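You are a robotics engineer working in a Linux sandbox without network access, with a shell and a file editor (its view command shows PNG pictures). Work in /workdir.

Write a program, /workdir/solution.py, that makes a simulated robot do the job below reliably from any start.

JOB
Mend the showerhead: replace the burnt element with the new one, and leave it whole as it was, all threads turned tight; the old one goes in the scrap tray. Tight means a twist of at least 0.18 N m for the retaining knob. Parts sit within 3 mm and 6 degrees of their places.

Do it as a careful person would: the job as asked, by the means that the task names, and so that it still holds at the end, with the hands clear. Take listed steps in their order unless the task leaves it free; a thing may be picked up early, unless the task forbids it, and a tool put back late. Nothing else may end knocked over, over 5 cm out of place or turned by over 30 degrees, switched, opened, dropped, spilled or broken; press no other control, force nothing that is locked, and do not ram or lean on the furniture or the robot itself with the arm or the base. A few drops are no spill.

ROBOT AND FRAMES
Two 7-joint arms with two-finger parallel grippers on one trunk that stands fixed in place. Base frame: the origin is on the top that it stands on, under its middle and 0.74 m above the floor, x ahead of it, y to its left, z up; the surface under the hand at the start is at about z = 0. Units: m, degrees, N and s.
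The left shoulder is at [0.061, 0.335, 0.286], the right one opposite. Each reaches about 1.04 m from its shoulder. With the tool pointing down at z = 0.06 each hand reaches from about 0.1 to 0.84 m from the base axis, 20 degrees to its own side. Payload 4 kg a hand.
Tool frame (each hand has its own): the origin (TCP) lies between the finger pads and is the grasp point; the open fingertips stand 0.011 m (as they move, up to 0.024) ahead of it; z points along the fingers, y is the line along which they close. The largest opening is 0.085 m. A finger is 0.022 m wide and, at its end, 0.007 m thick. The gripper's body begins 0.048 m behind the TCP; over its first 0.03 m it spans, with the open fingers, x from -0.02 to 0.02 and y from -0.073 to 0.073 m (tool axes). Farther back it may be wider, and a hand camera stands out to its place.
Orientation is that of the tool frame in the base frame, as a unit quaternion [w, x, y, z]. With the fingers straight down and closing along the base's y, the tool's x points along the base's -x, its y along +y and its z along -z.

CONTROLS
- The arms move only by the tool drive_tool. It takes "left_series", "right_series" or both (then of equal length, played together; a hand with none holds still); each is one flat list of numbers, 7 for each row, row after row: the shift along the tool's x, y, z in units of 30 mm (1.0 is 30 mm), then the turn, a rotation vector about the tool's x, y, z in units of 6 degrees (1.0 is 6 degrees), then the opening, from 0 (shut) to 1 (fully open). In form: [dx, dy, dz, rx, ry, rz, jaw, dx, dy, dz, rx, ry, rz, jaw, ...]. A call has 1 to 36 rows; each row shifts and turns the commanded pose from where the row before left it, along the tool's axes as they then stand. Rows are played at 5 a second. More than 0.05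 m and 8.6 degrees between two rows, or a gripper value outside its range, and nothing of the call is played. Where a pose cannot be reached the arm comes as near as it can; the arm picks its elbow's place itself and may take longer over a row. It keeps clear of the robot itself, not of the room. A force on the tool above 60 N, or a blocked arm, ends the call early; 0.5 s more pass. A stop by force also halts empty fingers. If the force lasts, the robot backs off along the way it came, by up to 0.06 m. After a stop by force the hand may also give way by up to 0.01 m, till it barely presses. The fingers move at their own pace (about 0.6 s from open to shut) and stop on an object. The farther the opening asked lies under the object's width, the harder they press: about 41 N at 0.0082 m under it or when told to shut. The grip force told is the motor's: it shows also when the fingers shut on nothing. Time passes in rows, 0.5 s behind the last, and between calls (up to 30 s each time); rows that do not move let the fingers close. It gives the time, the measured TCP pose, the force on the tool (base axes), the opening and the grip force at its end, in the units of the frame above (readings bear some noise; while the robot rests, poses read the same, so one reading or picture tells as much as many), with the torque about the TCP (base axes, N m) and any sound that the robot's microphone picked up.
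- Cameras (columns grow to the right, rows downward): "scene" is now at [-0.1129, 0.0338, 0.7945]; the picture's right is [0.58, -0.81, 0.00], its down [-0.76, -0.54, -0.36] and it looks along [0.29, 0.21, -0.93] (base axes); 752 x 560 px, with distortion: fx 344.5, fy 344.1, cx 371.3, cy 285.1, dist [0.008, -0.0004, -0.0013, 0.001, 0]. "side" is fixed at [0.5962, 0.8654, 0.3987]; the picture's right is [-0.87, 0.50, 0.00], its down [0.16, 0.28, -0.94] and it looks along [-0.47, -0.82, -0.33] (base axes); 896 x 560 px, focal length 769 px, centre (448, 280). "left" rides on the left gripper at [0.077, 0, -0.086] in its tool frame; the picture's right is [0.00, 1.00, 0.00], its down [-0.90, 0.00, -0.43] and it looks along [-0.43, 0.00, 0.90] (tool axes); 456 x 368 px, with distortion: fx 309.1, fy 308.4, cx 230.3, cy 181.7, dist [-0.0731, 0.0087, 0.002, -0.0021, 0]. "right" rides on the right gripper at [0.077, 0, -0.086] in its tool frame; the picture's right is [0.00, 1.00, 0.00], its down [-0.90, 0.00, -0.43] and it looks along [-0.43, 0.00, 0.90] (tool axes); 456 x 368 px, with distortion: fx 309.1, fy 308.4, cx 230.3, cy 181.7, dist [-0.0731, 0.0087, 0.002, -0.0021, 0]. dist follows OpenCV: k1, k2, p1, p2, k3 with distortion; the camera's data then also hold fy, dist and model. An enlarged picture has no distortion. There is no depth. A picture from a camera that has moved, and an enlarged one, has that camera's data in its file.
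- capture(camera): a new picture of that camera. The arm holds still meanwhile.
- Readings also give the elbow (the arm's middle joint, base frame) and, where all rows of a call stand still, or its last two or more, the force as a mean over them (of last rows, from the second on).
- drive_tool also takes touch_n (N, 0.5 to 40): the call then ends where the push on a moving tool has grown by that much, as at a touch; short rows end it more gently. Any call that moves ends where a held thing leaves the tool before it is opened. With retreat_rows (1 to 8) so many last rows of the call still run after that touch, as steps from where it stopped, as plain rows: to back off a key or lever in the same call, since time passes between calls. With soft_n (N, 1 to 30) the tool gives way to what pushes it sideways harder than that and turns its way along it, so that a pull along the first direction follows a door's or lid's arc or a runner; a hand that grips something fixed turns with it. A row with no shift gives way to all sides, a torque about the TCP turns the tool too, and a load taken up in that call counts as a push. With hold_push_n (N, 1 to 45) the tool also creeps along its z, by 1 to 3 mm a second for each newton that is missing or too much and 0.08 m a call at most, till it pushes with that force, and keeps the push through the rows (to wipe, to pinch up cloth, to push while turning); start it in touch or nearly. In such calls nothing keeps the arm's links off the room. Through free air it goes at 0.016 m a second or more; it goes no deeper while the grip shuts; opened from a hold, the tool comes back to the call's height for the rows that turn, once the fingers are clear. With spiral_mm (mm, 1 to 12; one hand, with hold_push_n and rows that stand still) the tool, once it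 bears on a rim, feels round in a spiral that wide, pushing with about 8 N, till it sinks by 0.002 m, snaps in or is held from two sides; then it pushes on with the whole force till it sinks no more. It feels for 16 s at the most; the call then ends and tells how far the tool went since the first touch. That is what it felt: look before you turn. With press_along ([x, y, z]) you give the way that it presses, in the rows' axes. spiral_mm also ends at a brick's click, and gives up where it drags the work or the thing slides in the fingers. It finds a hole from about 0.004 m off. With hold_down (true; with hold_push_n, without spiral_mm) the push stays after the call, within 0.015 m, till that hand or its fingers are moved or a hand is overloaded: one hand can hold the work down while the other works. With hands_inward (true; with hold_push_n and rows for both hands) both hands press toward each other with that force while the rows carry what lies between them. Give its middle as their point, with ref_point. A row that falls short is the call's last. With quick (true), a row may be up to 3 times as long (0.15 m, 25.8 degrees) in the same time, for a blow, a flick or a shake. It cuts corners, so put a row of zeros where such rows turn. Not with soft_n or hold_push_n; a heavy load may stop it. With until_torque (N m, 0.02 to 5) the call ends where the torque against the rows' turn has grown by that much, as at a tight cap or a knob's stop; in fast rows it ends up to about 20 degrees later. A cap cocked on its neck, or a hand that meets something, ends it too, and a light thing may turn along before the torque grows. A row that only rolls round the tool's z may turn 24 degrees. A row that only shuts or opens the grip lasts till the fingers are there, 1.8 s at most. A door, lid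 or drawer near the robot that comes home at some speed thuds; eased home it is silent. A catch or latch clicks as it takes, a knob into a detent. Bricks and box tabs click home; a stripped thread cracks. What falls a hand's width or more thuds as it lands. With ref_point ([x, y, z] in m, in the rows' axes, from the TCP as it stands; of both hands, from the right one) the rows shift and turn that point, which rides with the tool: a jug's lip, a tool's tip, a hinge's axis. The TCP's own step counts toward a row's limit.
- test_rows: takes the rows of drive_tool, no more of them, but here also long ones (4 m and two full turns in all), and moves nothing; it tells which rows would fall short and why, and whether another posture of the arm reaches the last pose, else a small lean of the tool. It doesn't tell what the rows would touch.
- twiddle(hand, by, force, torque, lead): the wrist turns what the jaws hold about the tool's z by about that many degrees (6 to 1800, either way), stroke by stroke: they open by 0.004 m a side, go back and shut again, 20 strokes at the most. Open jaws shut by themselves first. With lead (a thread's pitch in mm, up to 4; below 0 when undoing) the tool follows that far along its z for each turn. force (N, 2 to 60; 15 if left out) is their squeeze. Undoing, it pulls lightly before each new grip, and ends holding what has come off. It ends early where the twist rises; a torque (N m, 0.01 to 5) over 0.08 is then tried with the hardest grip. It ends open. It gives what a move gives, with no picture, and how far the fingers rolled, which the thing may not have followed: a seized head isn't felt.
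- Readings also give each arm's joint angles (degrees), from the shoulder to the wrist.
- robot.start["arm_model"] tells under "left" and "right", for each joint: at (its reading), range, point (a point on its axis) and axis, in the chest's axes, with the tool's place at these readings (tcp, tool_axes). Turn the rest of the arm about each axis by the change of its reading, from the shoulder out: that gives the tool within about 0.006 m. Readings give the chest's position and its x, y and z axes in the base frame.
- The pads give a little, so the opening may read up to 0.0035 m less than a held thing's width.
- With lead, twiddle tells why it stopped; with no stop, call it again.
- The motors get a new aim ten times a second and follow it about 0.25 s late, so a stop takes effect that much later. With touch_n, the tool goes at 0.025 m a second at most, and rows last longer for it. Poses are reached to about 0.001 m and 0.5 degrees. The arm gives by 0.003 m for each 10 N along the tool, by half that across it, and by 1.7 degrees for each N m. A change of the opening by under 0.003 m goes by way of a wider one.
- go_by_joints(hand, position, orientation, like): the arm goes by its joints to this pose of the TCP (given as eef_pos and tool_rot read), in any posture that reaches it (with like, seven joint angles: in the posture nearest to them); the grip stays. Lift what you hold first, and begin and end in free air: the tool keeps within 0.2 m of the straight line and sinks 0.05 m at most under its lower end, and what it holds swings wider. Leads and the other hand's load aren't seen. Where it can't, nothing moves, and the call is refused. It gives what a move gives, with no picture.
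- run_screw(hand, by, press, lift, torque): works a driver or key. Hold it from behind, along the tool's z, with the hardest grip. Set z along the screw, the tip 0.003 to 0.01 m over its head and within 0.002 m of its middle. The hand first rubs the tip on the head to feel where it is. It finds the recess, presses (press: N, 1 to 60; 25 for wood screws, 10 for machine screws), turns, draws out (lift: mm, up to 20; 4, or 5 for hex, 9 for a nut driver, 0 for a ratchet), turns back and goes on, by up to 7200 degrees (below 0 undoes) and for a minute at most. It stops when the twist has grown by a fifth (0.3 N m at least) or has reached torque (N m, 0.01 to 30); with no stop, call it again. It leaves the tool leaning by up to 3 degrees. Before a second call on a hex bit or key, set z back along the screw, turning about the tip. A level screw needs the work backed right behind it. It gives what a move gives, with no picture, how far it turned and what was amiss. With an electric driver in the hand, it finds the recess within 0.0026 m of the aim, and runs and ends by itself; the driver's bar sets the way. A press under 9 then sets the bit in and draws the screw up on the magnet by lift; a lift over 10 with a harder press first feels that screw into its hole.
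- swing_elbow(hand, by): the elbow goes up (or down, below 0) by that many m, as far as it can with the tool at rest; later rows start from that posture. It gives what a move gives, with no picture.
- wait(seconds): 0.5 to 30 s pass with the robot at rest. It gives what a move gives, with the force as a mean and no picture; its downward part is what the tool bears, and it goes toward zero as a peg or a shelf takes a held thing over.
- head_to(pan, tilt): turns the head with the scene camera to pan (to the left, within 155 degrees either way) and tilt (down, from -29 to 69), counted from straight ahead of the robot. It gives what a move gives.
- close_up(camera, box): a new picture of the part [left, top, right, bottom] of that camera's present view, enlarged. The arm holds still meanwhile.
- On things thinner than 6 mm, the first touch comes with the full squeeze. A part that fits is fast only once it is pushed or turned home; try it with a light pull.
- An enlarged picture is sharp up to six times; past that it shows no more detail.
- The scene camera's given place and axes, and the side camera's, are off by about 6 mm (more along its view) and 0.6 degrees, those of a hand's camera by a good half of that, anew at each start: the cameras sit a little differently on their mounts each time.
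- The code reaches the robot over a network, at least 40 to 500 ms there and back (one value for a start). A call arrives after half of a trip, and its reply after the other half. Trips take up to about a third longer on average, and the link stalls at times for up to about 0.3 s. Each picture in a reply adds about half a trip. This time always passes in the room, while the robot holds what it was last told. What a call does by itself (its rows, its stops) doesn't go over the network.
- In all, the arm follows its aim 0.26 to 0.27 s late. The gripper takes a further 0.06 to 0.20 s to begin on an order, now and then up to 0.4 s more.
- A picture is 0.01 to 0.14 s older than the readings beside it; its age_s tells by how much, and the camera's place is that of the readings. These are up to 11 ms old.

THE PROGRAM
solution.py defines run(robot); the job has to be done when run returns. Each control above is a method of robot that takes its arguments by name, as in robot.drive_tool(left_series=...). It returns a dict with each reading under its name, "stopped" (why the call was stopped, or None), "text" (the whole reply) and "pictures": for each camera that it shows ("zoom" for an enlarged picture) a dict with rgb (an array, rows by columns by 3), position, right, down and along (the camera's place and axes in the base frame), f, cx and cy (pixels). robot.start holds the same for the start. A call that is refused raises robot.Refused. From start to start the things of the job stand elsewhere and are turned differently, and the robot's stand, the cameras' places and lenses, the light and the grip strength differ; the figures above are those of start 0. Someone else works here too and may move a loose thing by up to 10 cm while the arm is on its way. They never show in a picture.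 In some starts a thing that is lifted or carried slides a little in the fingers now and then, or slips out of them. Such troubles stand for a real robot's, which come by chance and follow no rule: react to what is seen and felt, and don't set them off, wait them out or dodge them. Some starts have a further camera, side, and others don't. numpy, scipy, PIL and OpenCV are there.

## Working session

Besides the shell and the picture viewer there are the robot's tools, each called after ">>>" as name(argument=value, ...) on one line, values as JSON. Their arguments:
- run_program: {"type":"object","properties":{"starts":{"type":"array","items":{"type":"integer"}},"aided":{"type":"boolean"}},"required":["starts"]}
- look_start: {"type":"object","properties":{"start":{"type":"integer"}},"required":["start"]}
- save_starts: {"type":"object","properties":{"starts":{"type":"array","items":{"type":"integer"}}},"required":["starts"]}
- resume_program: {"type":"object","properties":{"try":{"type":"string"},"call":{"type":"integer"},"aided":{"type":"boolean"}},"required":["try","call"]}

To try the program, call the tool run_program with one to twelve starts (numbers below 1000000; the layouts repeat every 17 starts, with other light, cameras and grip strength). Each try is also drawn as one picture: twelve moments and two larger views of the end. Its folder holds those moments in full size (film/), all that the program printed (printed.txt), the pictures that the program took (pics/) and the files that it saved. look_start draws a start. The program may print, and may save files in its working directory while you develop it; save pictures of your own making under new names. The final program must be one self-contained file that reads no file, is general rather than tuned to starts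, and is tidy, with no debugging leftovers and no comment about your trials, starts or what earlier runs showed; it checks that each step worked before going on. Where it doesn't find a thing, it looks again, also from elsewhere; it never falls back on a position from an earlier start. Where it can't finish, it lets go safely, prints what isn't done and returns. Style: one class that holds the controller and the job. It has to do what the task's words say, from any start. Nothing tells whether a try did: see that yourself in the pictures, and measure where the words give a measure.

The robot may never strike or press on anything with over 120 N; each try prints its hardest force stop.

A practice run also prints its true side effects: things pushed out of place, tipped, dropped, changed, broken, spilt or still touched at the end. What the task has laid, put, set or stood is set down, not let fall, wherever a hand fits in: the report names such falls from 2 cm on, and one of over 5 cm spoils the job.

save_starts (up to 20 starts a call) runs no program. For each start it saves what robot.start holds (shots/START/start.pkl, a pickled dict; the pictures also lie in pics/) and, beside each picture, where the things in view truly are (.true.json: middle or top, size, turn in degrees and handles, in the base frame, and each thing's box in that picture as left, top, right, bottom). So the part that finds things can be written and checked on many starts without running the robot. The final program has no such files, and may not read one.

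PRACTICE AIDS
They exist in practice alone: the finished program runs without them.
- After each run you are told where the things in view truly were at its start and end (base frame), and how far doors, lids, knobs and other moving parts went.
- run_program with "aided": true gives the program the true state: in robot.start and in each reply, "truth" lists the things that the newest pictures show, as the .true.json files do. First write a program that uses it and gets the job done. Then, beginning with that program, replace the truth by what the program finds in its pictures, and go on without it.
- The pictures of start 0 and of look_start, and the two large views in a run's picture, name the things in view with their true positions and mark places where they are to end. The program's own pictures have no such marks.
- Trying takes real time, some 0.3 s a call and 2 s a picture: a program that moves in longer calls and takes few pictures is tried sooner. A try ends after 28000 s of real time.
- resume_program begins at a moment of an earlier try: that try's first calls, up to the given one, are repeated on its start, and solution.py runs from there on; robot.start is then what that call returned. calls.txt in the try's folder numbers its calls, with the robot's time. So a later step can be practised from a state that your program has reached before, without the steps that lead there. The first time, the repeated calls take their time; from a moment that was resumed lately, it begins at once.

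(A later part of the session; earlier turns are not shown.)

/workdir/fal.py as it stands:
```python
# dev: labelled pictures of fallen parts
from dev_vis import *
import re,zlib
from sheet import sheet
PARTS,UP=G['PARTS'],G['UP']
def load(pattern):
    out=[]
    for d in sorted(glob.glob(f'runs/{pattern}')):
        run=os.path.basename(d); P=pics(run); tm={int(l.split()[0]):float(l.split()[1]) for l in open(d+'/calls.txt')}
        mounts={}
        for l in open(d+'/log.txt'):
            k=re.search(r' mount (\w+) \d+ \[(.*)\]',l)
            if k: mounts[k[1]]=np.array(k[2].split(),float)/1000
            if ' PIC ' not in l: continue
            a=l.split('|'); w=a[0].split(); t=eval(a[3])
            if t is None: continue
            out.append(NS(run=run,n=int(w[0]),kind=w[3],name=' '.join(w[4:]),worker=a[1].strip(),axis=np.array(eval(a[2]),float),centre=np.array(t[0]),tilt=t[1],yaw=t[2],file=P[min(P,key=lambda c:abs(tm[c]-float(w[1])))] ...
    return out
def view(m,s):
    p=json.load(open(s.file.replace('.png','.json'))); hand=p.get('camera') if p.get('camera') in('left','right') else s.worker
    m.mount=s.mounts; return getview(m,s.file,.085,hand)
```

```bash
cd /workdir && for s in 224 230; do echo == $s; sed -n '/STEP 8/,$p' runs/035_start$s/log.txt | cut -c1-200; done; echo == 229; sed -n '/DROP knob/,/GAVEUP/p' runs/035_start229/log.txt | cut -c1-220 | head -50
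```

```text
== 224
391  680.8 STEP 8 put on the strainer right
394  684.9  see strainer [367.7 278.9  -0.1] moved [-0.1 -1.8 -2.1] 0.97 93 err [ 0.7 -0.1 -0.1]
397  692.3  graspat right strainer [367.7 278.9  29.  223.2   0. ] short 0.0 0.0217 [0.2, 0.2, 1.0]
397  692.3  grasp right strainer [223.2   0. ] [ 0.1  0.  28.2] 0.0217 [0.2, 0.2, 1.0]
405  701.9 DROP strainer step 8 from [367.9 278.6  94.6] rod [171.4  99.3] ([0.368, 0.279, 0.008], 0)
405  701.9 TROUBLE dropped
406  704.6  letgo strainer [364.3 281.  106.8]
410  709.7  see body [171.1  99.2   0. ] moved [-0.3 -0.1  0. ] 0.95 138 err [-0.4 -0.2  0. ]
411  709.7  NOTONROD strainer 0.27 87  
414  713.9  see body [171.2  99.1   0. ] moved [ 0.1 -0.1  0. ] 0.95 139 err [-0.4 -0.3  0. ]
415  713.9  NOTONROD strainer 0.32 86  
418  719.4  see body [171.7  99.    0. ] moved [ 0.5 -0.2  0. ] 0.93 138 err [ 0.1 -0.5  0. ]
419  719.4  NOTONROD strainer 0.34 85  
420  719.4  find strainer [124.4 100.4   7.9] 0.7 30
420  719.4 TROUBLE neither hand can get at the strainer
420  719.4 TROUBLE neither hand can get at the strainer
420  719.4 GAVEUP None {}
423  729.9 END 8
== 230
386  562.4 STEP 8 put on the strainer right
389  565.2  see strainer [333.9  27.2  -0.1] moved [-0.   1.7 -2.1] 0.97 93 err [ 0.9  0.2 -0.1]
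392  571.5  graspat right strainer [333.9  27.2  29.  227.4   0. ] short 0.0 0.0221 [-0.8, 0.8, 1.9]
392  571.5  grasp right strainer [227.4   0. ] [ 0.4  0.  29.8] 0.0221 [-0.8, 0.8, 1.9]
396  576.1 HEARD ['heard: thud']
400  579.6 DROP strainer step 8 from [334.8  27.2  93.4] rod [ 63.5 125.9] ([0.334, 0.027, 0.008], 0)
400  579.6 TROUBLE dropped
401  581.2  letgo strainer [331.5  27.4 105.5]
405  585.6  see body [ 63.7 125.9   0.1] moved [0.2 0.1 0.1] 0.94 138 err [0.7 0.2 0.1]
406  585.6  NOTONROD strainer 0.26 86  
409  588.8  see body [ 63.4 126.1   0.1] moved [-0.3  0.1  0.1] 0.94 138 err [0.4 0.3 0.1]
410  588.8  NOTONROD strainer 0.29 86  
413  593.0  see body [ 63.6 125.8   0. ] moved [ 0.2 -0.3  0. ] 0.93 138 err [0.6 0.  0. ]
414  593.0  NOTONROD strainer 0.32 85  
415  593.0  find strainer [ 18.9 119.3   7.9] 0.75 26
415  593.0 TROUBLE neither hand can get at the strainer
415  593.0 TROUBLE neither hand can get at the strainer
415  593.0 GAVEUP None {}
418  602.1 END 8
== 229
 99  244.9 DROP knob step 1 from [196.7  27.5 148.8] rod [195.8  28.7] ([0.207, 0.0, 0.119], 25)
 99  244.9 TROUBLE dropped
100  247.9  letgo knob [182.4  39.3 161.1]
110  264.4  see rose [195.7  28.6  66.1] moved [-0.1 -0.1  0.1] 0.73 110 err [-0.3 -0.4  0.1]
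111  264.4  NOTONROD knob 0.21 72  
114  268.8  see rose [195.8  28.8  65.9] moved [ 0.   0.2 -0.1] 0.75 110 err [-0.2 -0.2 -0.1]
115  268.8  NOTONROD knob 0.23 72  
118  274.8  see rose [195.9  28.6  66. ] moved [ 0.2 -0.2 -0. ] 0.76 111 err [-0.1 -0.4 -0. ]
119  274.8  NOTONROD knob 0.24 73  
122  279.3  find knob [164.5 -91.5   8. ] 0.51 33
122  279.3 PIC far knob | right | [0.0, 0.0, 0.0] | ([0.207, 0.0, 0.119], 25, 158.0)
122  279.3  matches knob []
125  284.7 PIC far knob | right | [0.0, 0.0, 0.0] | ([0.207, 0.0, 0.119], 25, 158.0)
125  284.7  matches knob []
131  297.1 PIC far knob | left | [0.0, 0.0, 0.0] | ([0.207, 0.0, 0.119], 25, 158.0)
131  297.1  matches knob []
132  297.1 PIC far knob | right | [0.0, 0.0, 0.0] | ([0.207, 0.0, 0.119], 25, 158.0)
132  297.1  matches knob []
135  300.7 PIC far knob | right | [0.0, 0.0, 0.0] | ([0.207, 0.0, 0.119], 25, 158.0)
135  300.7  matches knob []
138  303.8 PIC far knob | right | [0.0, 0.0, 0.0] | ([0.207, 0.0, 0.119], 25, 158.0)
138  303.8  matches knob []
141  307.7 PIC far knob | right | [0.0, 0.0, 0.0] | ([0.207, 0.0, 0.119], 25, 158.0)
141  307.7  matches knob []
147  318.5 PIC far knob | right | [0.0, 0.0, 0.0] | ([0.207, 0.0, 0.119], 25, 158.0)
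147  318.5  matches knob []
150  322.5 PIC far knob | right | [0.0, 0.0, 0.0] | ([0.207, 0.0, 0.119], 25, 158.0)
150  322.5  matches knob []
153  326.8 PIC far knob | right | [0.0, 0.0, 0.0] | ([0.207, 0.0, 0.119], 25, 158.0)
153  326.8  matches knob []
156  329.7 PIC far knob | right | [0.0, 0.0, 0.0] | ([0.207, 0.0, 0.119], 25, 158.0)
156  329.7  matches knob []
159  334.9 PIC far knob | left | [0.0, 0.0, 0.0] | ([0.207, 0.0, 0.119], 25, 158.0)
159  334.9  matches knob []
162  338.6 PIC far knob | left | [0.0, 0.0, 0.0] | ([0.207, 0.0, 0.119], 25, 158.0)
162  338.6  matches knob []
165  342.2 PIC far knob | left | [0.0, 0.0, 0.0] | ([0.207, 0.0, 0.119], 25, 158.0)
165  342.2  matches knob []
168  345.3 PIC far knob | left | [0.0, 0.0, 0.0] | ([0.207, 0.0, 0.119], 25, 158.0)
168  345.3  matches knob []
171  350.4 PIC far knob | right | [0.0, 0.0, 0.0] | ([0.207, 0.0, 0.119], 25, 158.0)
171  350.4  matches knob []
174  353.8 PIC far knob | right | [0.0, 0.0, 0.0] | ([0.207, 0.0, 0.119], 25, 158.0)
174  353.8  matches knob []
177  359.4 PIC far knob | right | [0.0, 0.0, 0.0] | ([0.207, 0.0, 0.119], 25, 158.0)
177  359.4  matches knob []
180  364.0 PIC far knob | right | [0.0, 0.0, 0.0] | ([0.207, 0.0, 0.119], 25, 158.0)
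180  364.0  matches knob []
183  368.4 PIC far knob | right | [0.0, 0.0, 0.0] | ([0.207, 0.0, 0.119], 25, 158.0)
183  368.4  matches knob []
```

```bash
cd /workdir && cat src/e_find.py
```

```text
    # ------------------------------------------------------------ finding things

    @staticmethod
    def chroma(view):
        """The logs of red and of blue over green, and that of green."""
        return np.dstack([view.log[..., ::2] - view.log[..., 1:2], view.log[..., 1]])

    def learn_table_colour(self, hand, views):
        """The table's colour in this hand's camera: the most common one on the plane of the table."""
        points = self.grid(0.4, 0.01)
        points = points[points[:, 0] > 0.0]
        samples = np.vstack([
            self.sample(self.chroma(view), self.project(view, points[self.visible(view, points, self.fingers(view))]))
            for view in views])
        counts, reds, blues = np.histogram2d(*samples.T[:2], bins=np.arange(-1.0, 1.0, 0.03))
        red, blue = np.unravel_index(ndimage.gaussian_filter(counts, 1.0).argmax(), counts.shape)
        near = np.linalg.norm(samples[:, :2] - [reds[red], blues[blue]] - 0.015, axis=1) < 0.1
        self.table_colour[hand] = np.median(samples[near], axis=0)

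    def coloured(self, view, colour):
        """A picture that is 1 where the view has this colour."""
        *middle, tolerance, darkest, lightest = COLOURS[colour]
        shades = self.chroma(view) - self.table_colour[view.hand]
        return ((np.linalg.norm(shades[..., :2] - middle, axis=2) < tolerance)
                & (shades[..., 2] > darkest) & (shades[..., 2] < lightest)).astype(np.float32)

    def seat(self, name, rod=None):
        """Where the foot of the body or of a part is when it sits on the showerhead."""
        return np.r_[(self.rod if rod is None else rod)[:2], 0.0 if name == "body" else PARTS[name].seat]

    def held_pose(self, hand):
        """The foot and the axis of what a hand holds."""
        tcp, tool = self.measured(hand)
        return tcp + tool @ self.held[hand].foot, tool @ self.held[hand].axis

    def hiders(self, hand, name, foot):
        """The solids that may hide a thing at this place from a hand's camera."""
        held = self.held[hand]
        solids = self.solids(held.name, *self.held_pose(hand)) if held else []
        solids += [(np.r_[arm.base, 0.0], UP, 0.3, 0.046) for arm in self.arms.values()]
        rod = foot if name in ("body", "pipe", *self.stack) else self.rod
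        for other in ("body", *self.stack) if rod is not None else ():
            solids += self.solids(other, self.seat(other, rod)) if other != name else []
        return solids

    def face_points(self, name):
        height, inner, outer = SHAPES[name].face
        return np.array([[*(self.heading(30.0 * k) * (outer if k % 2 else inner)), height] for k in range(12)])

    def has_colour(self, view, name, foot):
        points = foot + self.face_points(name)
        points = points[self.visible(view, points, [*self.fingers(view), *self.hiders(view.hand, name, foot)])]
        colour = self.sample(self.coloured(view, SHAPES[name].colour), self.project(view, points))
        return len(points) >= 3 and colour.mean() > 0.45

    def confirm(self, view, name, foot, reach, rises=None):
        """The fit of an upright thing that is expected within reach of a place, if it is there; else None."""
        rises = rises or ([0.0] if view.hand in self.mount else CAMERA_DOUBT)
        found = self.fit_standing(view, name, foot, reach, self.hiders(view.hand, name, foot), rises)
        good = found.score > GOOD_FIT and found.points >= 25 and self.has_colour(view, name, found.foot)
        return found if good else None

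    def foot_on_rod(self, view, name):
        """Where the foot of a part on the rod is, at its seat or above it; None if it is not there."""
        foot, hiders = self.seat(name), self.hiders(view.hand, name, self.rod)
        shift, _ = self.search(view, name, foot, UP, np.arange(-0.003, 0.016, 0.0005)[:, None] * UP, hiders)
        found = self.fit(view, name, foot + shift, UP, np.eye(3, 6) * [[0.0005], [0.0005], [0.005]], hiders)
        return found.foot if found.score > ROD_FIT and self.has_colour(view, name, found.foot) else None

    def find(self, view, name, height):
        """The best fit of an upright thing with its foot at this height, anywhere in the picture; else None."""
        shape, (rows, columns) = SHAPES[name], view.rgb.shape[:2]
        pixels = np.mgrid[0:columns:2, 0:rows:2].reshape(2, -1).T
        feet = self.on_plane(view, pixels, (height + shape.face[0]) * UP) - shape.face[0] * UP
        possible = (np.abs(feet[:, 0] - 0.3) < 0.35) & (np.abs(feet[:, 1]) < 0.62)
        taken = [(place, PARTS[other].radius) for other, place in self.loose.items() if other != name]
        taken += [(POST_BALLS[0], 0.05), *((arm.base, 0.05) for arm in self.arms.values())]
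        if self.rod is not None and name not in ("body", *self.stack):
            taken.append((self.rod, 0.055))
        for place, radius in taken:
            possible &= np.linalg.norm(feet[:, :2] - place[:2], axis=1) > radius
        feet = feet[possible]
        faces = self.project(view, feet[:, None] + self.face_points(name))
        feet = feet[self.sample(self.coloured(view, shape.colour), faces).mean(1) > 0.5]
        if len(feet) == 0:
            return None
        circle = np.array([[*self.heading(angle), 0.0] for angle in np.arange(0.0, 360.0, 18.0)])
        rings = [z * UP + radius * circle for z, radius in shape.rings if z > shape.face[0] - 0.006]
        ways = np.tile(np.cross(UP, circle), (len(rings), 1))
        scores = self.edge_support(view, feet[:, None] + np.vstack(rings), ways).mean(1)
        fits = []
        while scores.max() > 0.15 and len(fits) < 4:
            foot = feet[scores.argmax()]
            scores[np.linalg.norm(feet - foot, axis=1) < 0.012] = 0.0
            fits.append(self.confirm(view, name, foot, 0.004, CAMERA_DOUBT[1:4]))
        return max(filter(None, fits), key=self.merit, default=None)

    def fit_resting(self, view, name, place, axis):
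        """The fit of a part that rests near a place, about along this axis. It also tells the part's place."""
        foot, hiders = self.resting_foot(name, place, axis), self.hiders(view.hand, name, None)
        foot = foot + self.search(view, name, foot, axis, self.grid(0.003, 0.0005), hiders)[0]
        found = self.fit(view, name, foot, axis, np.diag([0.005, 0.005, 0.002, 0.0, 0.0, 0.1])[[0, 1, 2, 5]], hiders)
        found.place = np.r_[(found.foot + PARTS[name].height / 2.0 * found.axis)[:2], place[2]]
        return found

    def contour(self, view, name, middle, axis):
        """Points round the contour of a plain cylinder of a part's size, evenly spread in the picture."""
        part, (first, second) = PARTS[name], self.across(axis)
        angles = np.linspace(0.0, 2.0 * np.pi, 24, endpoint=False)[:, None]
        ring = middle + part.radius * (np.cos(angles) * first + np.sin(angles) * second)
        corners = np.vstack([ring - part.height / 2.0 * axis, ring + part.height / 2.0 * axis])
        hull = cv2.convexHull(self.project(view, corners).astype(np.float32), returnPoints=False).ravel()
        corners = corners[np.r_[hull, hull[0]]]
        lengths = np.r_[0.0, np.linalg.norm(np.diff(self.project(view, corners), axis=0), axis=1).cumsum()]
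        return np.array([np.interp(np.linspace(0.0, lengths[-1], 37), lengths, column) for column in corners.T]).T

    def match_contour(self, view, name, place, axis, colour, shown):
        """Where near a place a part that rests along this axis best fills a patch of its colour, and how well."""
        middle, shifts = place + self.half_height(name, axis) * UP, self.grid(0.021, 0.0015)
        corners = self.contour(view, name, middle, axis)
        points, ways = (corners[1:] + corners[:-1]) / 2.0, np.diff(corners, axis=0) / 0.004
        inside, edge, outside = (self.project(view, middle + size * (points - middle) + shifts[:, None])
                                 for size in (0.8, 1.0, 1.2))
        weights = self.sample(shown, edge)
        agreement = (self.sample(colour, inside) - self.sample(colour, outside)
                     + self.edge_support(view, points + shifts[:, None], ways))
        scores = 0.5 * (weights * agreement).sum(1) / (0.8 * weights.sum(1) + 0.2 * len(points))
        return SimpleNamespace(score=scores.max(), place=place + shifts[scores.argmax()], axis=axis)

    def find_fallen(self, view, name):
        """Whatever in a picture may be a part that rests on an end or on its side, the most likely first."""
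        colour, shown = self.coloured(view, SHAPES[name].colour), self.unhidden(view, name)
        points = np.dstack([self.map_points(), np.full(MAP_SHAPE, PARTS[name].radius)])
        cells = self.sample(colour * shown, self.project(view, points))
        spots = ndimage.gaussian_filter(cells, 2.5) - ndimage.gaussian_filter(cells, 7.0)
        spots[self.ground > CLUTTER_HEIGHT] = 0.0
        axes = [UP, *(np.r_[self.heading(angle), 0.0] for angle in range(0, 180, 10))]
        matches = []
        while spots.max() > 0.12 and len(matches) < 5:
            place = np.r_[points[np.unravel_index(spots.argmax(), MAP_SHAPE)][:2], TRAY_FLOOR / 2.0]
            spots[np.linalg.norm(points[..., :2] - place[:2], axis=-1) < 0.03] = 0.0
            matches.append(max((self.match_contour(view, name, place, axis, colour, shown) for axis in axes),
                               key=lambda match: match.score))
        standing = self.find_loose(view, name)
        if standing:
            matches.append(SimpleNamespace(score=1.0, place=standing.foot, axis=UP))
        return sorted((match for match in matches if match.score > FALLEN_FIT), key=lambda match: -match.score)

    def end_evidence(self, view, name, found):
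        """How clearly a picture shows the edges that belong to a part which lies as fitted."""
        marks = self.outline(view, name, found.foot, found.axis, self.hiders(view.hand, name, None), END_MARKS[name])
        pixels, normals = self.edge_normals(view, *marks)
        sides = self.sample(view.log, pixels + np.arange(-2.0, 3.0)[:, None, None] * normals)
        return (np.minimum(np.ptp(sides, axis=0).max(1) / 0.25, 1.0) - 0.4).sum()

    def tell_ends(self, view, name, match):
        """The fit of a fallen part in a close picture, with its axis toward its top; None if it is not borne out.

        The ends of a lying part show poorly, so one that the hand has laid down is taken to point as it was laid.
        """
        rough = self.fit_resting(view, name, match.place, match.axis)
        laid = self.fallen.get(name, UP)[:2]
        found = max((self.fit_resting(view, name, rough.place, axis) for axis in (rough.axis, -rough.axis)),
                    key=lambda fit: self.end_evidence(view, name, fit) + 20.0 * fit.axis[:2] @ laid)
        return found if found.score > GOOD_FIT else None

    def fit_pipe(self, view, rod):
        """The direction in which the pipe leaves the showerhead, and the merit of that fit."""
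        foot, hiders = np.r_[rod[:2], PIPE_HEIGHT], self.hiders(view.hand, "pipe", rod)
        pale, blocking = self.coloured(view, "pale"), [*hiders, *self.fingers(view)]

        def stripe(angle):
            along, aside = np.r_[self.heading(angle), 0.0], np.r_[self.heading(angle + 90.0), 0.0]
            middles = foot + np.outer(np.linspace(0.07, 0.115, 8), along)
            points = middles[:, None] + np.outer([-0.02, -0.008, 0.008, 0.02], aside)
            shown = self.visible(view, points.reshape(-1, 3), blocking).reshape(-1, 4)
            return (self.sample(pale, self.project(view, points)) * shown * [-1, 1, 1, -1]).sum()

        def support(angle):
            points, ways = self.outline(view, "pipe", foot, np.r_[self.heading(angle), 0.0], hiders)
            return self.edge_support(view, points, ways).sum()

        rough = max(range(-180, 180, 3), key=stripe)
        if stripe(rough) < 3.0:
            return rough, 0.0
        angle = max(rough + np.arange(-5.0, 5.1, 0.7), key=support)
        freedom = [[0, 0, 0, 0, 0, 0.05], [0.001, 0, 0, 0, 0, 0], [0, 0.001, 0, 0, 0, 0]]
        found = self.fit(view, "pipe", foot, np.r_[self.heading(angle), 0.0], freedom, hiders)
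        return self.bearing(found.foot[:2] + 0.1 * found.axis[:2] - rod[:2]), self.merit(found)

    def find_tray(self, view, colour):
        """The cells of the map that a tray of this colour covers, as far as the picture shows it; else None."""
        points = np.dstack([self.map_points(), np.full(MAP_SHAPE, TRAY_HEIGHT / 2.0)])
        cells = self.sample(self.coloured(view, colour), self.project(view, points)) > 0.5
        labels, count = ndimage.label(ndimage.binary_opening(cells, iterations=2))
        if count == 0:
            return None
        hull = cv2.convexHull(np.argwhere(labels == np.bincount(labels[labels > 0]).argmax())[:, ::-1].astype(np.int32))
        short, long = sorted(MAP_CELL * np.array(cv2.minAreaRect(hull)[1]))
        return cv2.fillConvexPoly(np.zeros(MAP_SHAPE, np.uint8), hull, 1) > 0 if 0.06 < short and long < 0.19 else None

    # -------------------------------------------------------- filling in the map

    def unhidden(self, view, without=None):
        """A picture that is 0 where the hand and the things with known places, but for one, cover the table."""
        solids = self.fingers(view) + self.hiders(view.hand, None, None)
        if self.rod is not None:
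            solids += self.solids("pipe", np.r_[self.rod, PIPE_HEIGHT], np.r_[self.heading(self.pipe), 0.0])
        for name, place in self.loose.items():
            solids += self.solids(name, place) if name != without else []
        mask = np.ones(view.rgb.shape[:2], np.float32)
        angles = np.linspace(0.0, 2.0 * np.pi, 16, endpoint=False)[:, None]
        for foot, axis, length, radius in solids:
            first, second = self.across(axis)
            ring = foot + (radius + 0.01) * (np.cos(angles) * first + np.sin(angles) * second)
            pixels = self.project(view, np.vstack([ring - 0.005 * axis, ring + (length + 0.01) * axis]))
            cv2.fillConvexPoly(mask, cv2.convexHull(np.clip(pixels, -1e4, 1e4).astype(np.int32)), 0.0)
        return mask

    def strange_cells(self, view):
        """The cells, apart from those round the showerhead, where a picture shows neither table nor a known thing."""
        strange = cv2.erode(1.0 - self.coloured(view, "nearly table"), np.ones((4, 4))) * self.unhidden(view)
        cells = self.sample(strange, self.project(view, np.dstack([self.map_points(), np.zeros(MAP_SHAPE)]))) > 0.5
        from_rod, from_pipe = self.showerhead_distance()
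        return cells & (from_rod > 0.085) & (from_pipe > 0.045)

    def add_to_map(self, view):
        """Where a picture shows the bare table, nothing stands anywhere along the line of sight."""
        bare = cv2.erode(self.coloured(view, "table"), np.ones((5, 5))) * self.unhidden(view)
        for level, height in enumerate(OPEN_LEVELS):
            pixels = self.project(view, np.dstack([self.map_points(), np.full(MAP_SHAPE, height)]))
            self.open_at[level] |= self.sample(bare, pixels) > 0.5
        self.covered |= self.strange_cells(view)
        for colour in ("red", "yellow"):
            cells = self.find_tray(view, colour)
            if cells is not None:
                self.in_tray |= cells
        self.open_at[0] &= ~self.in_tray
        self.update_ground()

    def update_ground(self):
        """Heights from the lines of sight. What ends the bare table ahead, like the leaflet, rises from its edge."""
        carved = np.where(self.open_at.any(0), OPEN_LEVELS[self.open_at.argmax(0)], CLUTTER_HEIGHT) * self.covered
        ahead = self.map_points()[..., 0]
        edge = np.maximum((ahead * ndimage.binary_opening(self.open_at[0], np.ones((1, 7)))).max(0), LEAFLET_FROM)
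        self.ground = np.maximum(carved, np.minimum(LEAFLET_SLOPE * (ahead - edge), LEAFLET_HEIGHT))
        near_tray = ndimage.binary_dilation(self.in_tray, iterations=3)
        self.ground[near_tray] = np.minimum(self.ground[near_tray], TRAY_HEIGHT)
        self.ground[self.in_tray] = TRAY_HEIGHT

    # --------------------------------------------------------------- calibration

    def fit_mount(self, hand, views, name, foot):
        """The correction of a camera's place with which its pictures of one thing agree; None if they don't."""
        mount, doubt = np.zeros(6), np.array([0.0035, 0.0035, 0.006] + [0.006] * 3 + [0.02] * 2)

        def errors(unknowns):
            changes, columns = unknowns * doubt, [unknowns * 0.3]
            for view, scale, points, normals, targets, weights in sights:
                self.remount(view, changes[:6])
                misses = ((self.project(view, foot + np.r_[changes[6:], 0.0] + points) - targets) * normals).sum(1)
                columns.append(np.arcsinh(misses * scale / 0.0002) * np.sqrt(8.0 * weights / weights.sum()))
            return np.concatenate(columns)

        for reach, rises in ((0.018, CAMERA_DOUBT), (0.003, [0.0])):
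            fits = [(view, self.confirm(view, name, foot, reach, rises)) for view in views]
            fits = [(view, found) for view, found in fits if found and found.score > SURE_FIT - 0.05]
            if len(fits) < 3:
                return None
            sights = []
            for view, found in fits:
                points, *rest = self.matches(view, name, found.foot, UP, self.hiders(hand, name, found.foot), 0.0006)
                scale = np.linalg.norm(found.foot - view.origin) / view.focal[0]
                sights.append((view, scale, points - found.foot, *rest))
            changes = optimize.least_squares(errors, np.r_[mount, 0.0, 0.0] / doubt).x * doubt
            mount, foot = changes[:6], foot + np.r_[changes[6:], 0.0]
            for view in views:
                self.remount(view, mount)
        return mount if max(np.linalg.norm(found.foot - foot) for _, found in fits) < 0.0015 else None

    def fit_held(self, hand):
        """See how the part sits between the fingers. Tell whether it was seen."""
        held = self.held[hand]
        part, (foot, axis), (tcp, tool) = PARTS[held.name], self.held_pose(hand), self.measured(hand)
        view = self.close_up(hand, foot + part.height / 2.0 * axis, part.radius + 0.022)
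        shifts = self.grid(0.016, 0.001, tool[:, 0], tool[:, 2])
        sliding = np.c_[(tool * [0.005, 0.0005, 0.005]).T, np.zeros((3, 3))]
        tipping = np.vstack([sliding, np.r_[np.zeros(3), 0.03 * tool[:, 1]]])
        fits = []
        for lean in HELD_LEANS[:1] if held.name == "knob" else HELD_LEANS:
            leaning = self.turn(np.radians(lean) * tool[:, 1]) @ axis
            lowered = foot + part.height * (axis - leaning)
            shift, _ = self.search(view, held.name, lowered, leaning, shifts)
            found = self.fit(view, held.name, lowered + shift, leaning, tipping if lean else sliding)
            fits.append((found.score - (TILT_DOUBT + 0.003 * abs(lean) if lean else 0.0), found))
        found = max(fits, key=lambda fit: fit[0])[1]
        if found.score > GOOD_FIT:
            held.foot, held.axis = tool.T @ (found.foot - tcp), tool.T @ found.axis
        return found.score > GOOD_FIT
```

```bash
cd /workdir && ls runs/035_start224/pics | tail -8; ls runs/035_start230/pics | tail -4; ls runs/035_start229/pics | sed -n 40,70p | tr '\n' ' '; cat sheet.py | head -30; cat t36.py
```

```text
458_zoom.json
458_zoom.png
461_zoom.json
461_zoom.png
462_zoom.json
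462_zoom.png
463_right.json
463_right.png
453_zoom.json
453_zoom.png
454_right.json
454_right.png
067_zoom.png 072_zoom.json 072_zoom.png 123_scene.json 123_scene.png 124_right.json 124_right.png 136_zoom.json 136_zoom.png 137_zoom.json 137_zoom.png 140_zoom.json 140_zoom.png 141_zoom.json 141_zoom.png 145_zoom.json 145_zoom.png 146_zoom.json 146_zoom.png 149_right.json 149_right.png 152_right.json 152_right.png 159_left.json 159_left.png 160_right.json 160_right.png 163_right.json 163_right.png 166_right.json 166_right.png import sys,cv2,numpy as np
def sheet(files,out,cols,w=None,labels=None):
    ims=[cv2.imread(f) if isinstance(f,str) else f for f in files]
    w=w or ims[0].shape[1]
    ims=[cv2.resize(i,(w,int(i.shape[0]*w/i.shape[1])),interpolation=cv2.INTER_AREA if w<i.shape[1] else cv2.INTER_CUBIC) for i in ims]
    h=max(i.shape[0] for i in ims)
    rows=(len(ims)+cols-1)//cols
    S=np.zeros((rows*h,cols*w,3),np.uint8)
    for k,i in enumerate(ims):
        r,c=divmod(k,cols)
        S[r*h:r*h+i.shape[0],c*w:c*w+w]=i
        l=labels[k] if labels else (files[k] if isinstance(files[k],str) else str(k))
        cv2.putText(S,str(l)[-40:],(c*w+4,r*h+16),0,0.5,(0,0,0),3);cv2.putText(S,str(l)[-40:],(c*w+4,r*h+16),0,0.5,(0,255,255),1)
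    cv2.imwrite(out,S)
if __name__=='__main__':
    sheet(sys.argv[4:],sys.argv[1],int(sys.argv[2]),int(sys.argv[3]))
from fal import *
import sys
S=load(sys.argv[1]); kind=sys.argv[2]; tilts=eval(sys.argv[3]); ims=[]; labs=[]; m=mender()
for s in S:
    if s.kind!=kind or round(s.tilt) not in tilts or (len(sys.argv)>4 and s.name!=sys.argv[4]): continue
    v=view(m,s); c=m.project(v,s.centre); r=int(v.focal[0]*.045/np.linalg.norm(s.centre-v.origin))
    im=cv2.getRectSubPix(np.ascontiguousarray(v.rgb[:,:,::-1]).astype(np.uint8),(2*r,2*r),tuple(map(float,c)))
    ims.append(cv2.resize(im,(228,228),interpolation=cv2.INTER_CUBIC)); labs.append(f'{s.run[-2:]}:{s.n} t{round(s.tilt)} r{r}')
sheet(ims[:40],'v/a.png',7,228,labels=labs)
```

```bash
cd /workdir && python sheet.py v/a.png 2 600 runs/035_start224/pics/463_right.png runs/035_start230/pics/454_right.png runs/035_start229/pics/124_right.png runs/035_start229/pics/137_zoom.png
```

```text
(no output)
```

View /workdir/v/a.png

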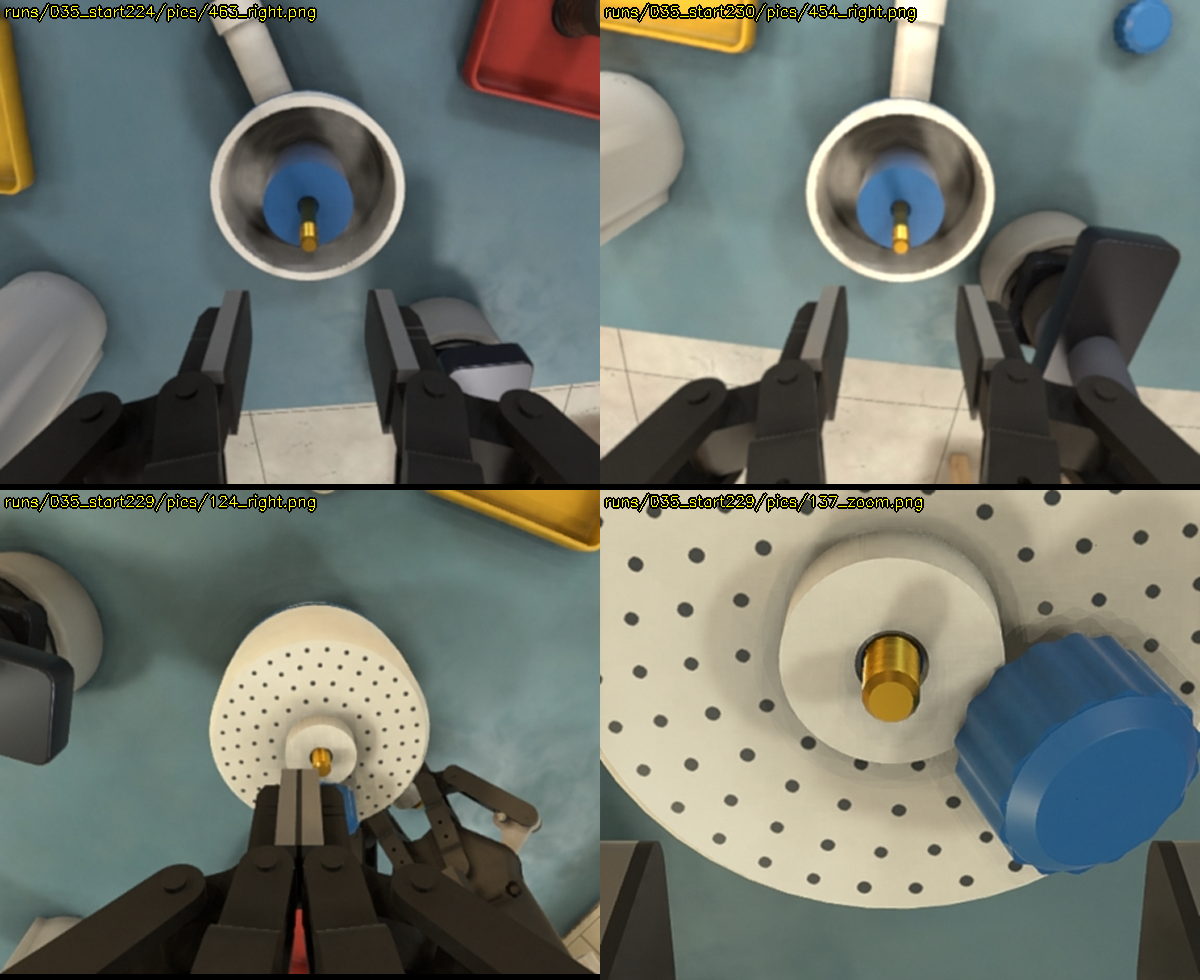

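```bash
cd /workdir && for f in runs/*/log.txt; do grep -H " LOST " $f | head -2; done | grep -v -E "runs/03[1235]" | cut -c1-120; grep -l -i "left the fingers\|slip" runs/*/printed.txt | head -30; cat src/b_arm.py | sed -n 1,140p
```

```text
runs/017_start27/log.txt:375  835.4 LOST right knob 0.0 time: 835.4
runs/019_start56/log.txt:104  260.0 LOST right rose 0.0 time: 260.0
runs/019_start56/log.txt:105  261.0 LOST right rose 0.0 time: 261.0
runs/021_start41/log.txt:188  203.0 LOST right knob 0.0476 time: 203.0
runs/021_start41/log.txt:198  224.7 LOST right knob 0.0471 time: 224.7
runs/021_start43/log.txt:189  221.2 LOST right knob 0.0477 time: 221.2
runs/021_start43/log.txt:199  243.8 LOST right knob 0.047 time: 243.8
runs/021_start44/log.txt:188  150.2 LOST right knob 0.0477 time: 150.2
runs/021_start44/log.txt:198  171.3 LOST right knob 0.0469 time: 171.3
runs/021_start46/log.txt:188  174.5 LOST left knob 0.0475 time: 174.5
runs/021_start46/log.txt:198  194.7 LOST left knob 0.0478 time: 194.7
runs/021_start47/log.txt:189  217.5 LOST right knob 0.0475 time: 217.5
runs/021_start47/log.txt:199  240.1 LOST right knob 0.047 time: 240.1
runs/021_start49/log.txt:189  176.9 LOST right knob 0.047 time: 176.9
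runs/021_start49/log.txt:199  196.6 LOST right knob 0.0473 time: 196.6
runs/024_start82/log.txt:148  364.4 LOST right burnt element 0.0 time: 364.4
runs/026_start96/log.txt:112  297.9 LOST left strainer 0.0 time: 297.9
runs/026_start96/log.txt:113  299.7 LOST left strainer 0.0 time: 299.7
runs/034_start130/log.txt:243  498.8 LOST right rose 0.0075
runs/034_start130/log.txt:245  500.2 LOST right rose 0.0
runs/034_start148/log.txt:115  240.4 LOST left rose 0.0

class Mender:
    """The controller of both arms and the job that they do."""

    def __init__(self, robot):
        self.robot = robot
        self.state = dict(robot.start)
        self.arms = {hand: self.read_arm_model(hand) for hand in HANDS}
        self.aim, self.sent = {}, {}
        for hand in HANDS:
            self.adopt_reading(hand, near_yaw=0.0)
        self.jaw = {hand: 1.0 for hand in HANDS}
        self.held = {hand: None for hand in HANDS}
        self.lenses = {hand: self.read_lens(hand) for hand in HANDS}
        self.mount = {}               # correction of each calibrated hand camera
        self.table_colour = {}
        self.ground = np.zeros(MAP_SHAPE)
        self.open_at = np.zeros((len(OPEN_LEVELS), *MAP_SHAPE), bool)
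        self.covered, self.in_tray = np.zeros((2, *MAP_SHAPE), bool)
        self.loose = {}               # where the parts stand that are off the showerhead
        self.fallen = {}              # the axes of the parts that have to be seen upright again
        self.lost = None              # the hand that a part has left, and the part's name
        self.stack = ["burnt element", "chamber", "strainer", "rose", "knob"]
        self.parked_yaw = {}
        self.rod = self.pipe = self.tray = None
        self.found_at = None          # where the rod was before the hands came near it
        self.worker = self.rod_yaw = None
        self.hold = None              # the plan by which the pipe is being held

    # ------------------------------------------------------------------ geometry

    @staticmethod
    def turn(vector):
        """The rotation matrix of a rotation vector (radians)."""
        return cv2.Rodrigues(np.asarray(vector, float))[0]

    @staticmethod
    def turn_vector(matrix):
        return cv2.Rodrigues(np.ascontiguousarray(matrix))[0].ravel()

    @staticmethod
    def heading(angle):
        return np.array([np.cos(np.radians(angle)), np.sin(np.radians(angle))])

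    @staticmethod
    def bearing(vector):
        return np.degrees(np.arctan2(vector[1], vector[0]))

    @staticmethod
    def wrap(angle):
        return (angle + 180.0) % 360.0 - 180.0

    def tool_axes(self, pose):
        yaw, tilt = np.radians(pose[3:])
        return self.turn([0, 0, yaw]) @ np.diag([-1.0, 1.0, -1.0]) @ self.turn([0, tilt, 0])

    @staticmethod
    def raised(pose, height):
        return np.array([pose[0], pose[1], height, pose[3], pose[4]])

    @staticmethod
    def line(start, end, step=0.045, turn=8.0):
        """The poses of the rows that lead from start to end."""
        change = np.asarray(end, float) - start
        count = max(np.linalg.norm(change[:3]) / step, np.hypot(*change[3:]) / turn)
        count = int(np.ceil(count - 1e-6))
        return [start + change * (k + 1) / count for k in range(count)]

    # ----------------------------------------------------------------- arm model

    def read_arm_model(self, hand):
        model = self.robot.start["arm_model"][hand]
        chest = np.array(self.robot.start["chest position"])
        axes = np.array(model["axis"])
        points = np.array(model["point"]) + chest
        return SimpleNamespace(
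            at=np.radians(model["at"]), range=np.radians(model["range"]), points=points,
            axes=axes / np.linalg.norm(axes, axis=1, keepdims=True), base=points[0, :2],
            tcp=np.array(model["tcp"]) + chest, tool=np.array(model["tool_axes"]).T)

    def joints(self, hand):
        return np.radians(self.state[hand + "_joint angles"])

    def chain(self, hand, joints):
        """Points and axes of the joints, the TCP and the tool's axes."""
        arm = self.arms[hand]
        rotation, shift = np.eye(3), np.zeros(3)
        points, axes = np.empty((7, 3)), np.empty((7, 3))
        for k in range(7):
            points[k] = rotation @ arm.points[k] + shift
            axes[k] = rotation @ arm.axes[k]
            step = self.turn(axes[k] * (joints[k] - arm.at[k]))
            rotation, shift = step @ rotation, step @ (shift - points[k]) + points[k]
        return points, axes, rotation @ arm.tcp + shift, rotation @ arm.tool

    @staticmethod
    def outward(hand, points):
        """The level direction from the line of shoulder and wrist to the outer side of an arm."""
        side = SIDE[hand] * np.cross(UP, points[5] - points[1])
        return side / np.linalg.norm(side)

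    def elbow_offset(self, hand, joints):
        points = self.chain(hand, joints)[0]
        return self.outward(hand, points) @ (points[3] - points[1])

    def solve(self, hand, joints, pose, elbow_out=None):
        """The joints at a pose, reached with the least motion, as the arm does it; else None.

        With elbow_out, the elbow is put that far to the outer side of the arm.
        """
        wanted = self.tool_axes(pose)
        for _ in range(5 if elbow_out is None else 25):
            points, axes, tcp, tool = self.chain(hand, joints)
            error = np.r_[pose[:3] - tcp, self.turn_vector(wanted @ tool.T)]
            jacobian = np.vstack([np.cross(axes, tcp - points).T, axes.T])
            if elbow_out is not None:
                outward = self.outward(hand, points)
                error = np.r_[error, elbow_out - outward @ (points[3] - points[1])]
                lever = np.cross(axes, points[3] - points) @ outward * (np.arange(7) < 3)
                jacobian = np.vstack([jacobian, lever])
            if np.abs(error).max() < 1e-3:
                low, high = self.arms[hand].range.T
                margin = np.radians([4, 4, 4, 2, 4, 4, 6])
                bent = joints[3] > np.radians(18)
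                return joints if bent and np.all((joints > low + margin) & (joints < high - margin)) else None
            damped = jacobian @ jacobian.T + 1e-5 * np.eye(len(error))
            joints = joints + np.clip(jacobian.T @ np.linalg.solve(damped, error), -0.3, 0.3)
        return None

    def trace(self, hand, joints, poses):
        """The joints at each of the poses, or None if one of them is out of reach."""
        postures = []
        for pose in poses:
            joints = self.solve(hand, joints, pose)
            if joints is None:
                return None
            postures.append(joints)
        return postures

    @staticmethod
```

```bash
cd /workdir && cat ed.py; cat fal.py; cat t44.py; sed -n 140,325p src/b_arm.py
```

```text
A,B,C,D,E,F,Gh,H=['src/'+x for x in('a_head.py','b_arm.py','c_plan.py','d_see.py','e_find.py','f_look.py','g_handle.py','h_job.py')]
def sub(f,a,b,n=1):
    s=open(f).read(); assert s.count(a)==n,(f,a,s.count(a)); open(f,'w').write(s.replace(a,b))
def method(f,name,new):
    import re
    s=open(f).read(); m=re.search(r'(    @staticmethod\n)?    def '+name+r'\(.*?(?=\n\n    (def |@|# ---)|\n\n\ndef |\n?\Z)',s,re.S); assert m,name
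    open(f,'w').write(s[:m.start()]+new.strip('\n')+s[m.end():] if new else s[:m.start()-2]+s[m.end():])
# dev: labelled pictures of fallen parts
from dev_vis import *
import re,zlib
from sheet import sheet
PARTS,UP=G['PARTS'],G['UP']
def load(pattern):
    out=[]
    for d in sorted(glob.glob(f'runs/{pattern}')):
        run=os.path.basename(d); P=pics(run); tm={int(l.split()[0]):float(l.split()[1]) for l in open(d+'/calls.txt')}
        mounts={}
        for l in open(d+'/log.txt'):
            k=re.search(r' mount (\w+) \d+ \[(.*)\]',l)
            if k: mounts[k[1]]=np.array(k[2].split(),float)/1000
            if ' PIC ' not in l: continue
            a=l.split('|'); w=a[0].split(); t=eval(a[3])
            if t is None: continue
            out.append(NS(run=run,n=int(w[0]),kind=w[3],name=' '.join(w[4:]),worker=a[1].strip(),axis=np.array(eval(a[2]),float),centre=np.array(t[0]),tilt=t[1],yaw=t[2],file=P[min(P,key=lambda c:abs(tm[c]-float(w[1])))],mounts=dict(mounts)))
    return out
def view(m,s):
    p=json.load(open(s.file.replace('.png','.json'))); hand=p.get('camera') if p.get('camera') in('left','right') else s.worker
    m.mount=s.mounts; return getview(m,s.file,.085,hand)
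from sim3 import *
src=open('d1.py').read()+open('d8.py').read()
class Base(S3):
    def end_evidence(s,*a): return 1.
G2=dict(G); G2['Mender']=Base; exec(src,G2)
class W6(W3):
    def row(s,h,row,kw):
        H=s.hold[h]; r=super().row(h,row,kw)
        if H and s.hold[h] is None and s.part[H[0]][2]>.02 and 'DROPPING' : 
            n=H[0]; s.part[n][2]=PARTS[n].seat if np.linalg.norm(s.part[n][:2]-s.rod)<.01 and s.part[n][2]>PARTS[n].seat+.015 else s.part[n][2] if np.linalg.norm(s.part[n][:2]-s.rod)<.01 else 0
        return r
    def capture(s,camera): return super().capture('left' if camera=='scene' else camera)
Base.foot_on_rod=lambda s,v,n: s.robot.part[n].copy() if np.linalg.norm(s.robot.part[n][:2]-s.robot.rod)<.01 else None
os.chdir('/tmp'); open('log.txt','w')
n=int(sys.argv[1]); w=W6(n%17); m=G2['Dropper'](w); m.log=[]; w.m=m; w.gap=(1,); M=pickle.load(open(f'/workdir/v/map{n}.pkl','rb')); w.axis={}; w.victim=None; w.moves=[]
m.MAP=M; m.TR=M['tray']; w.setup(M['rod'].copy(),M['pipe'],M['loose']['new element'].copy()); m.last=NS(score=0,points=0,foot=np.zeros(3))
G2['pickle']=NS(dumps=lambda d:b''); m.mend(); print(w.t); print(''.join(l for l in open('log.txt') if any(k in l for k in('DROP','TROUBLE','NOTOP','STANDS','GAVE'))))
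    @staticmethod
    def rest_pose(hand):
        return np.array([0.34, 0.56 * SIDE[hand], 0.30, 180.0 + 40.0 * SIDE[hand], 0.0])

    def facing_out(self, hand, place):
        """The yaw at which the wrist is in the middle of its range."""
        return 180.0 + self.bearing(np.asarray(place[:2]) - self.arms[hand].base)

    def posture(self, hand, pose, elbow_out=0.0):
        """The joints at a pose with the elbow up, or that far to the outer side; else None."""
        yaw = self.facing_out(hand, pose)
        joints = np.radians([SIDE[hand] * (180.0 - yaw), 25.0, 0.0, 95.0, 0.0, 60.0, SIDE[hand] * (yaw - pose[3])])
        for out in np.linspace(0.0, elbow_out, 1 + int(np.ceil(abs(elbow_out) / 0.05))):
            joints = None if joints is None else self.solve(hand, joints, pose, out)
        return joints

    def balls(self, hand, joints):
        """Balls that cover an arm: its column (4), upper arm (7), forearm (6), hand and load (1)."""
        points, _, tcp, tool = self.chain(hand, joints)
        column = [[*points[0, :2], z, 0.05] for z in (0.04, 0.10, 0.16, 0.22)]
        upper = np.c_[np.linspace(points[1], points[3], 7), [0.068, 0.062, 0.055, 0.048, 0.048, 0.055, 0.062]]
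        fore = np.c_[np.linspace(points[3], points[5], 7)[1:], [0.05, 0.045, 0.042, 0.042, 0.048, 0.055]]
        tool_balls = np.c_[tcp + HAND_BALLS[:, :3] @ tool.T, HAND_BALLS[:, 3]]
        load = [*(tcp + 0.02 * tool[:, 2]), PARTS[self.held[hand].name].radius if self.held[hand] else 0.0]
        return np.vstack([column, upper, fore, tool_balls, load])

    @staticmethod
    def gap(first, second):
        return (cdist(first[:, :3], second[:, :3]) - first[:, 3:] - second[:, 3]).min()

    def robot_gap(self, balls, other):
        """How far an arm keeps from its own column, the camera post and the other arm."""
        return min(self.gap(balls[16:], balls[:8]), self.gap(balls[4:], POST_BALLS), self.gap(balls[4:], other))

    # ------------------------------------------------------------ map of the table

    @staticmethod
    def map_points():
        cells = np.stack(np.indices(MAP_SHAPE), axis=-1)
        return MAP_CORNER + MAP_CELL * cells

    @staticmethod
    def map_cells(points):
        cells = np.rint((np.asarray(points)[..., :2] - MAP_CORNER) / MAP_CELL).astype(int)
        cells = np.clip(cells, 0, np.array(MAP_SHAPE) - 1)
        return cells[..., 0], cells[..., 1]

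    @staticmethod
    def depth(cells):
        """For each of these cells, the distance from their edge."""
        return ndimage.distance_transform_edt(cells) * MAP_CELL

    def showerhead_distance(self, length=PIPE_END):
        """For each cell, the distance from the rod and from a line of this length along the pipe."""
        offset = self.map_points() - self.rod
        along = np.clip(offset @ self.heading(self.pipe), 0.0, length)
        from_pipe = np.linalg.norm(offset - along[..., None] * self.heading(self.pipe), axis=-1)
        return np.linalg.norm(offset, axis=-1), from_pipe

    def heights(self, without=()):
        """How high things stand on the table, apart from those named."""
        heights = self.ground.copy()
        if "clutter" in without:
            heights[(heights <= CLUTTER_HEIGHT) & ~self.in_tray] = 0.0
        if self.rod is not None and "showerhead" not in without:
            from_rod, from_pipe = self.showerhead_distance()
            for inside, height in ((from_pipe < 0.016, 0.04), (from_rod < 0.057, 0.11), (from_rod < 0.018, 0.135)):
                heights[inside] = np.maximum(heights[inside], height)
        for name, place in self.loose.items():
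            if name not in without:
                inside = np.linalg.norm(self.map_points() - place[:2], axis=-1) < PARTS[name].radius + 0.002
                heights[inside] = np.maximum(heights[inside], PARTS[name].height)
        return heights

    def room(self, without=()):
        """For each level and cell, the distance to the nearest thing that reaches up to that level."""
        heights = self.heights(without)
        below = np.r_[0.0, MAP_LEVELS[:-1]]
        fields = [cv2.distanceTransform((heights <= level).astype(np.uint8), cv2.DIST_L2, 5) for level in below]
        return np.minimum(np.array(fields), 1000.0) * MAP_CELL

    def room_gap(self, room, balls):
        rows, columns = self.map_cells(balls)
        above = np.maximum(balls[:, 2] - MAP_LEVELS[:, None], 0.0)
        return (np.hypot(room[:, rows, columns], above) - balls[:, 3]).min()

    # -------------------------------------------------------------------- motion

    def call(self, control, **arguments):
        reply = getattr(self.robot, control)(**arguments)
        self.state.update(reply)
        return reply

    def measured(self, hand):
        """The TCP and the tool's axes as they read."""
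        w, *vector = self.state[hand + "_tool_rot"]
        length = np.linalg.norm(vector)
        axes = self.turn(np.array(vector) * 2.0 * np.arctan2(length, w) / max(length, 1e-9))
        return np.array(self.state[hand + "_eef_pos"]), axes

    def adopt_reading(self, hand, near_yaw):
        tcp, axes = self.measured(hand)
        yaw = near_yaw + self.wrap(self.bearing(axes[:, 1]) - 90.0 - near_yaw)
        tilt = np.degrees(np.arctan2(axes[2, 0], -axes[2, 2]))
        self.aim[hand] = np.r_[tcp, yaw, tilt]
        self.sent[hand] = (tcp, axes)

    def series(self, hand, poses, jaws):
        """The rows for drive_tool that lead through the poses."""
        tcp, axes = self.sent[hand]
        rows = []
        for pose, jaw in zip(poses, jaws):
            next_axes = self.tool_axes(pose)
            turn = np.degrees(self.turn_vector(axes.T @ next_axes))
            rows += [*(axes.T @ (pose[:3] - tcp) / 0.03), *(turn / 6.0), jaw]
            tcp, axes = pose[:3], next_axes
        return [round(float(value), 6) for value in rows]

    def drive(self, hand, poses, jaws=None, **options):
        """Play the poses. Tell whether a touch or torque that was asked for ended them early."""
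        jaws = [self.jaw[hand]] * len(poses) if jaws is None else jaws
        for first in range(0, len(poses), MAX_ROWS):
            some, some_jaws = poses[first:first + MAX_ROWS], jaws[first:first + MAX_ROWS]
            start = self.aim[hand]
            reply = self.call("drive_tool", **{hand + "_series": self.series(hand, some, some_jaws)}, **options)
            self.jaw[hand] = some_jaws[-1]
            short = "out of reach" in reply["text"]
            if not reply["stopped"] and not short:
                self.aim[hand] = np.array(some[-1])
                self.sent[hand] = (self.aim[hand][:3].copy(), self.tool_axes(some[-1]))
                continue
            asked = not short and "asked" in reply["stopped"]
            if asked and "touch_n" in options and self.adopt_touch(hand, start, some[-1]):
                return True
            joints_turn = [self.wrap(pose[3] - self.bearing(self.measured(hand)[1][:, 1]) + 90.0) for pose in some]
            self.adopt_reading(hand, near_yaw=some[int(np.argmin(np.abs(joints_turn)))][3])
            if not asked:
                raise RuntimeError(f"the {hand} arm was stopped: {reply['stopped'] or 'out of reach'}")
            return True
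        return False

    def adopt_touch(self, hand, start, end):
        """After a touch, the commanded pose lies on the line of the rows, as far as the tool got."""
        length = np.linalg.norm(end[:3] - start[:3])
        if length < 1e-4:
            return False
        share = (self.measured(hand)[0] - start[:3]) @ (end[:3] - start[:3]) / length ** 2
        self.aim[hand] = start + (end - start) * share
        self.sent[hand] = (self.aim[hand][:3].copy(), self.tool_axes(self.aim[hand]))
        return True

    def move(self, hand, pose, step=0.045, still=0, **options):
        return self.drive(hand, self.line(self.aim[hand], pose, step) + [np.array(pose)] * still, **options)

    def move_to_height(self, hand, height, step=0.045, still=0, **options):
        return self.move(hand, self.raised(self.aim[hand], height), step, still, **options)

    def ease_down(self, hand, pose):
        """Come down to a pose in free air, at the end in short rows, and learn how far the hand has drifted."""
        above = self.raised(pose, pose[2] + 0.012)
        self.drive(hand, self.line(self.aim[hand], above, step=0.03) + self.line(above, pose, step=0.002))
        self.sent[hand] = (self.measured(hand)[0], self.sent[hand][1])

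    def set_jaw(self, hand, opening):
        self.drive(hand, [self.aim[hand]] * 2, [min(opening / FULL_OPENING, 1.0)] * 2)
        return self.state[hand + "_width"]

    def mean_force(self, hand):
        return np.array(self.state.get(hand + "_mean force") or self.state[hand + "_force"])

    def go_by_joints(self, hand, pose, joints):
        yaw, tilt = np.radians(pose[3:]) / 2.0 + [0.0, np.pi / 2.0]
        orientation = [np.cos(yaw) * np.cos(tilt), -np.sin(yaw) * np.sin(tilt),
                       np.cos(yaw) * np.sin(tilt), np.sin(yaw) * np.cos(tilt)]
        try:
            reply = self.call("go_by_joints", hand=hand, position=pose[:3].tolist(),
                              orientation=[float(value) for value in orientation], like=np.degrees(joints).tolist())
        except self.robot.Refused:
            return False
        self.adopt_reading(hand, near_yaw=pose[3])
        if reply["stopped"] or np.linalg.norm(self.aim[hand][:3] - pose[:3]) > 0.01:
            raise RuntimeError(f"the {hand} arm was stopped on its way: {reply['stopped']}")
        self.aim[hand] = np.array(pose)
        self.sent[hand] = (pose[:3].copy(), self.tool_axes(pose))
        return True
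```

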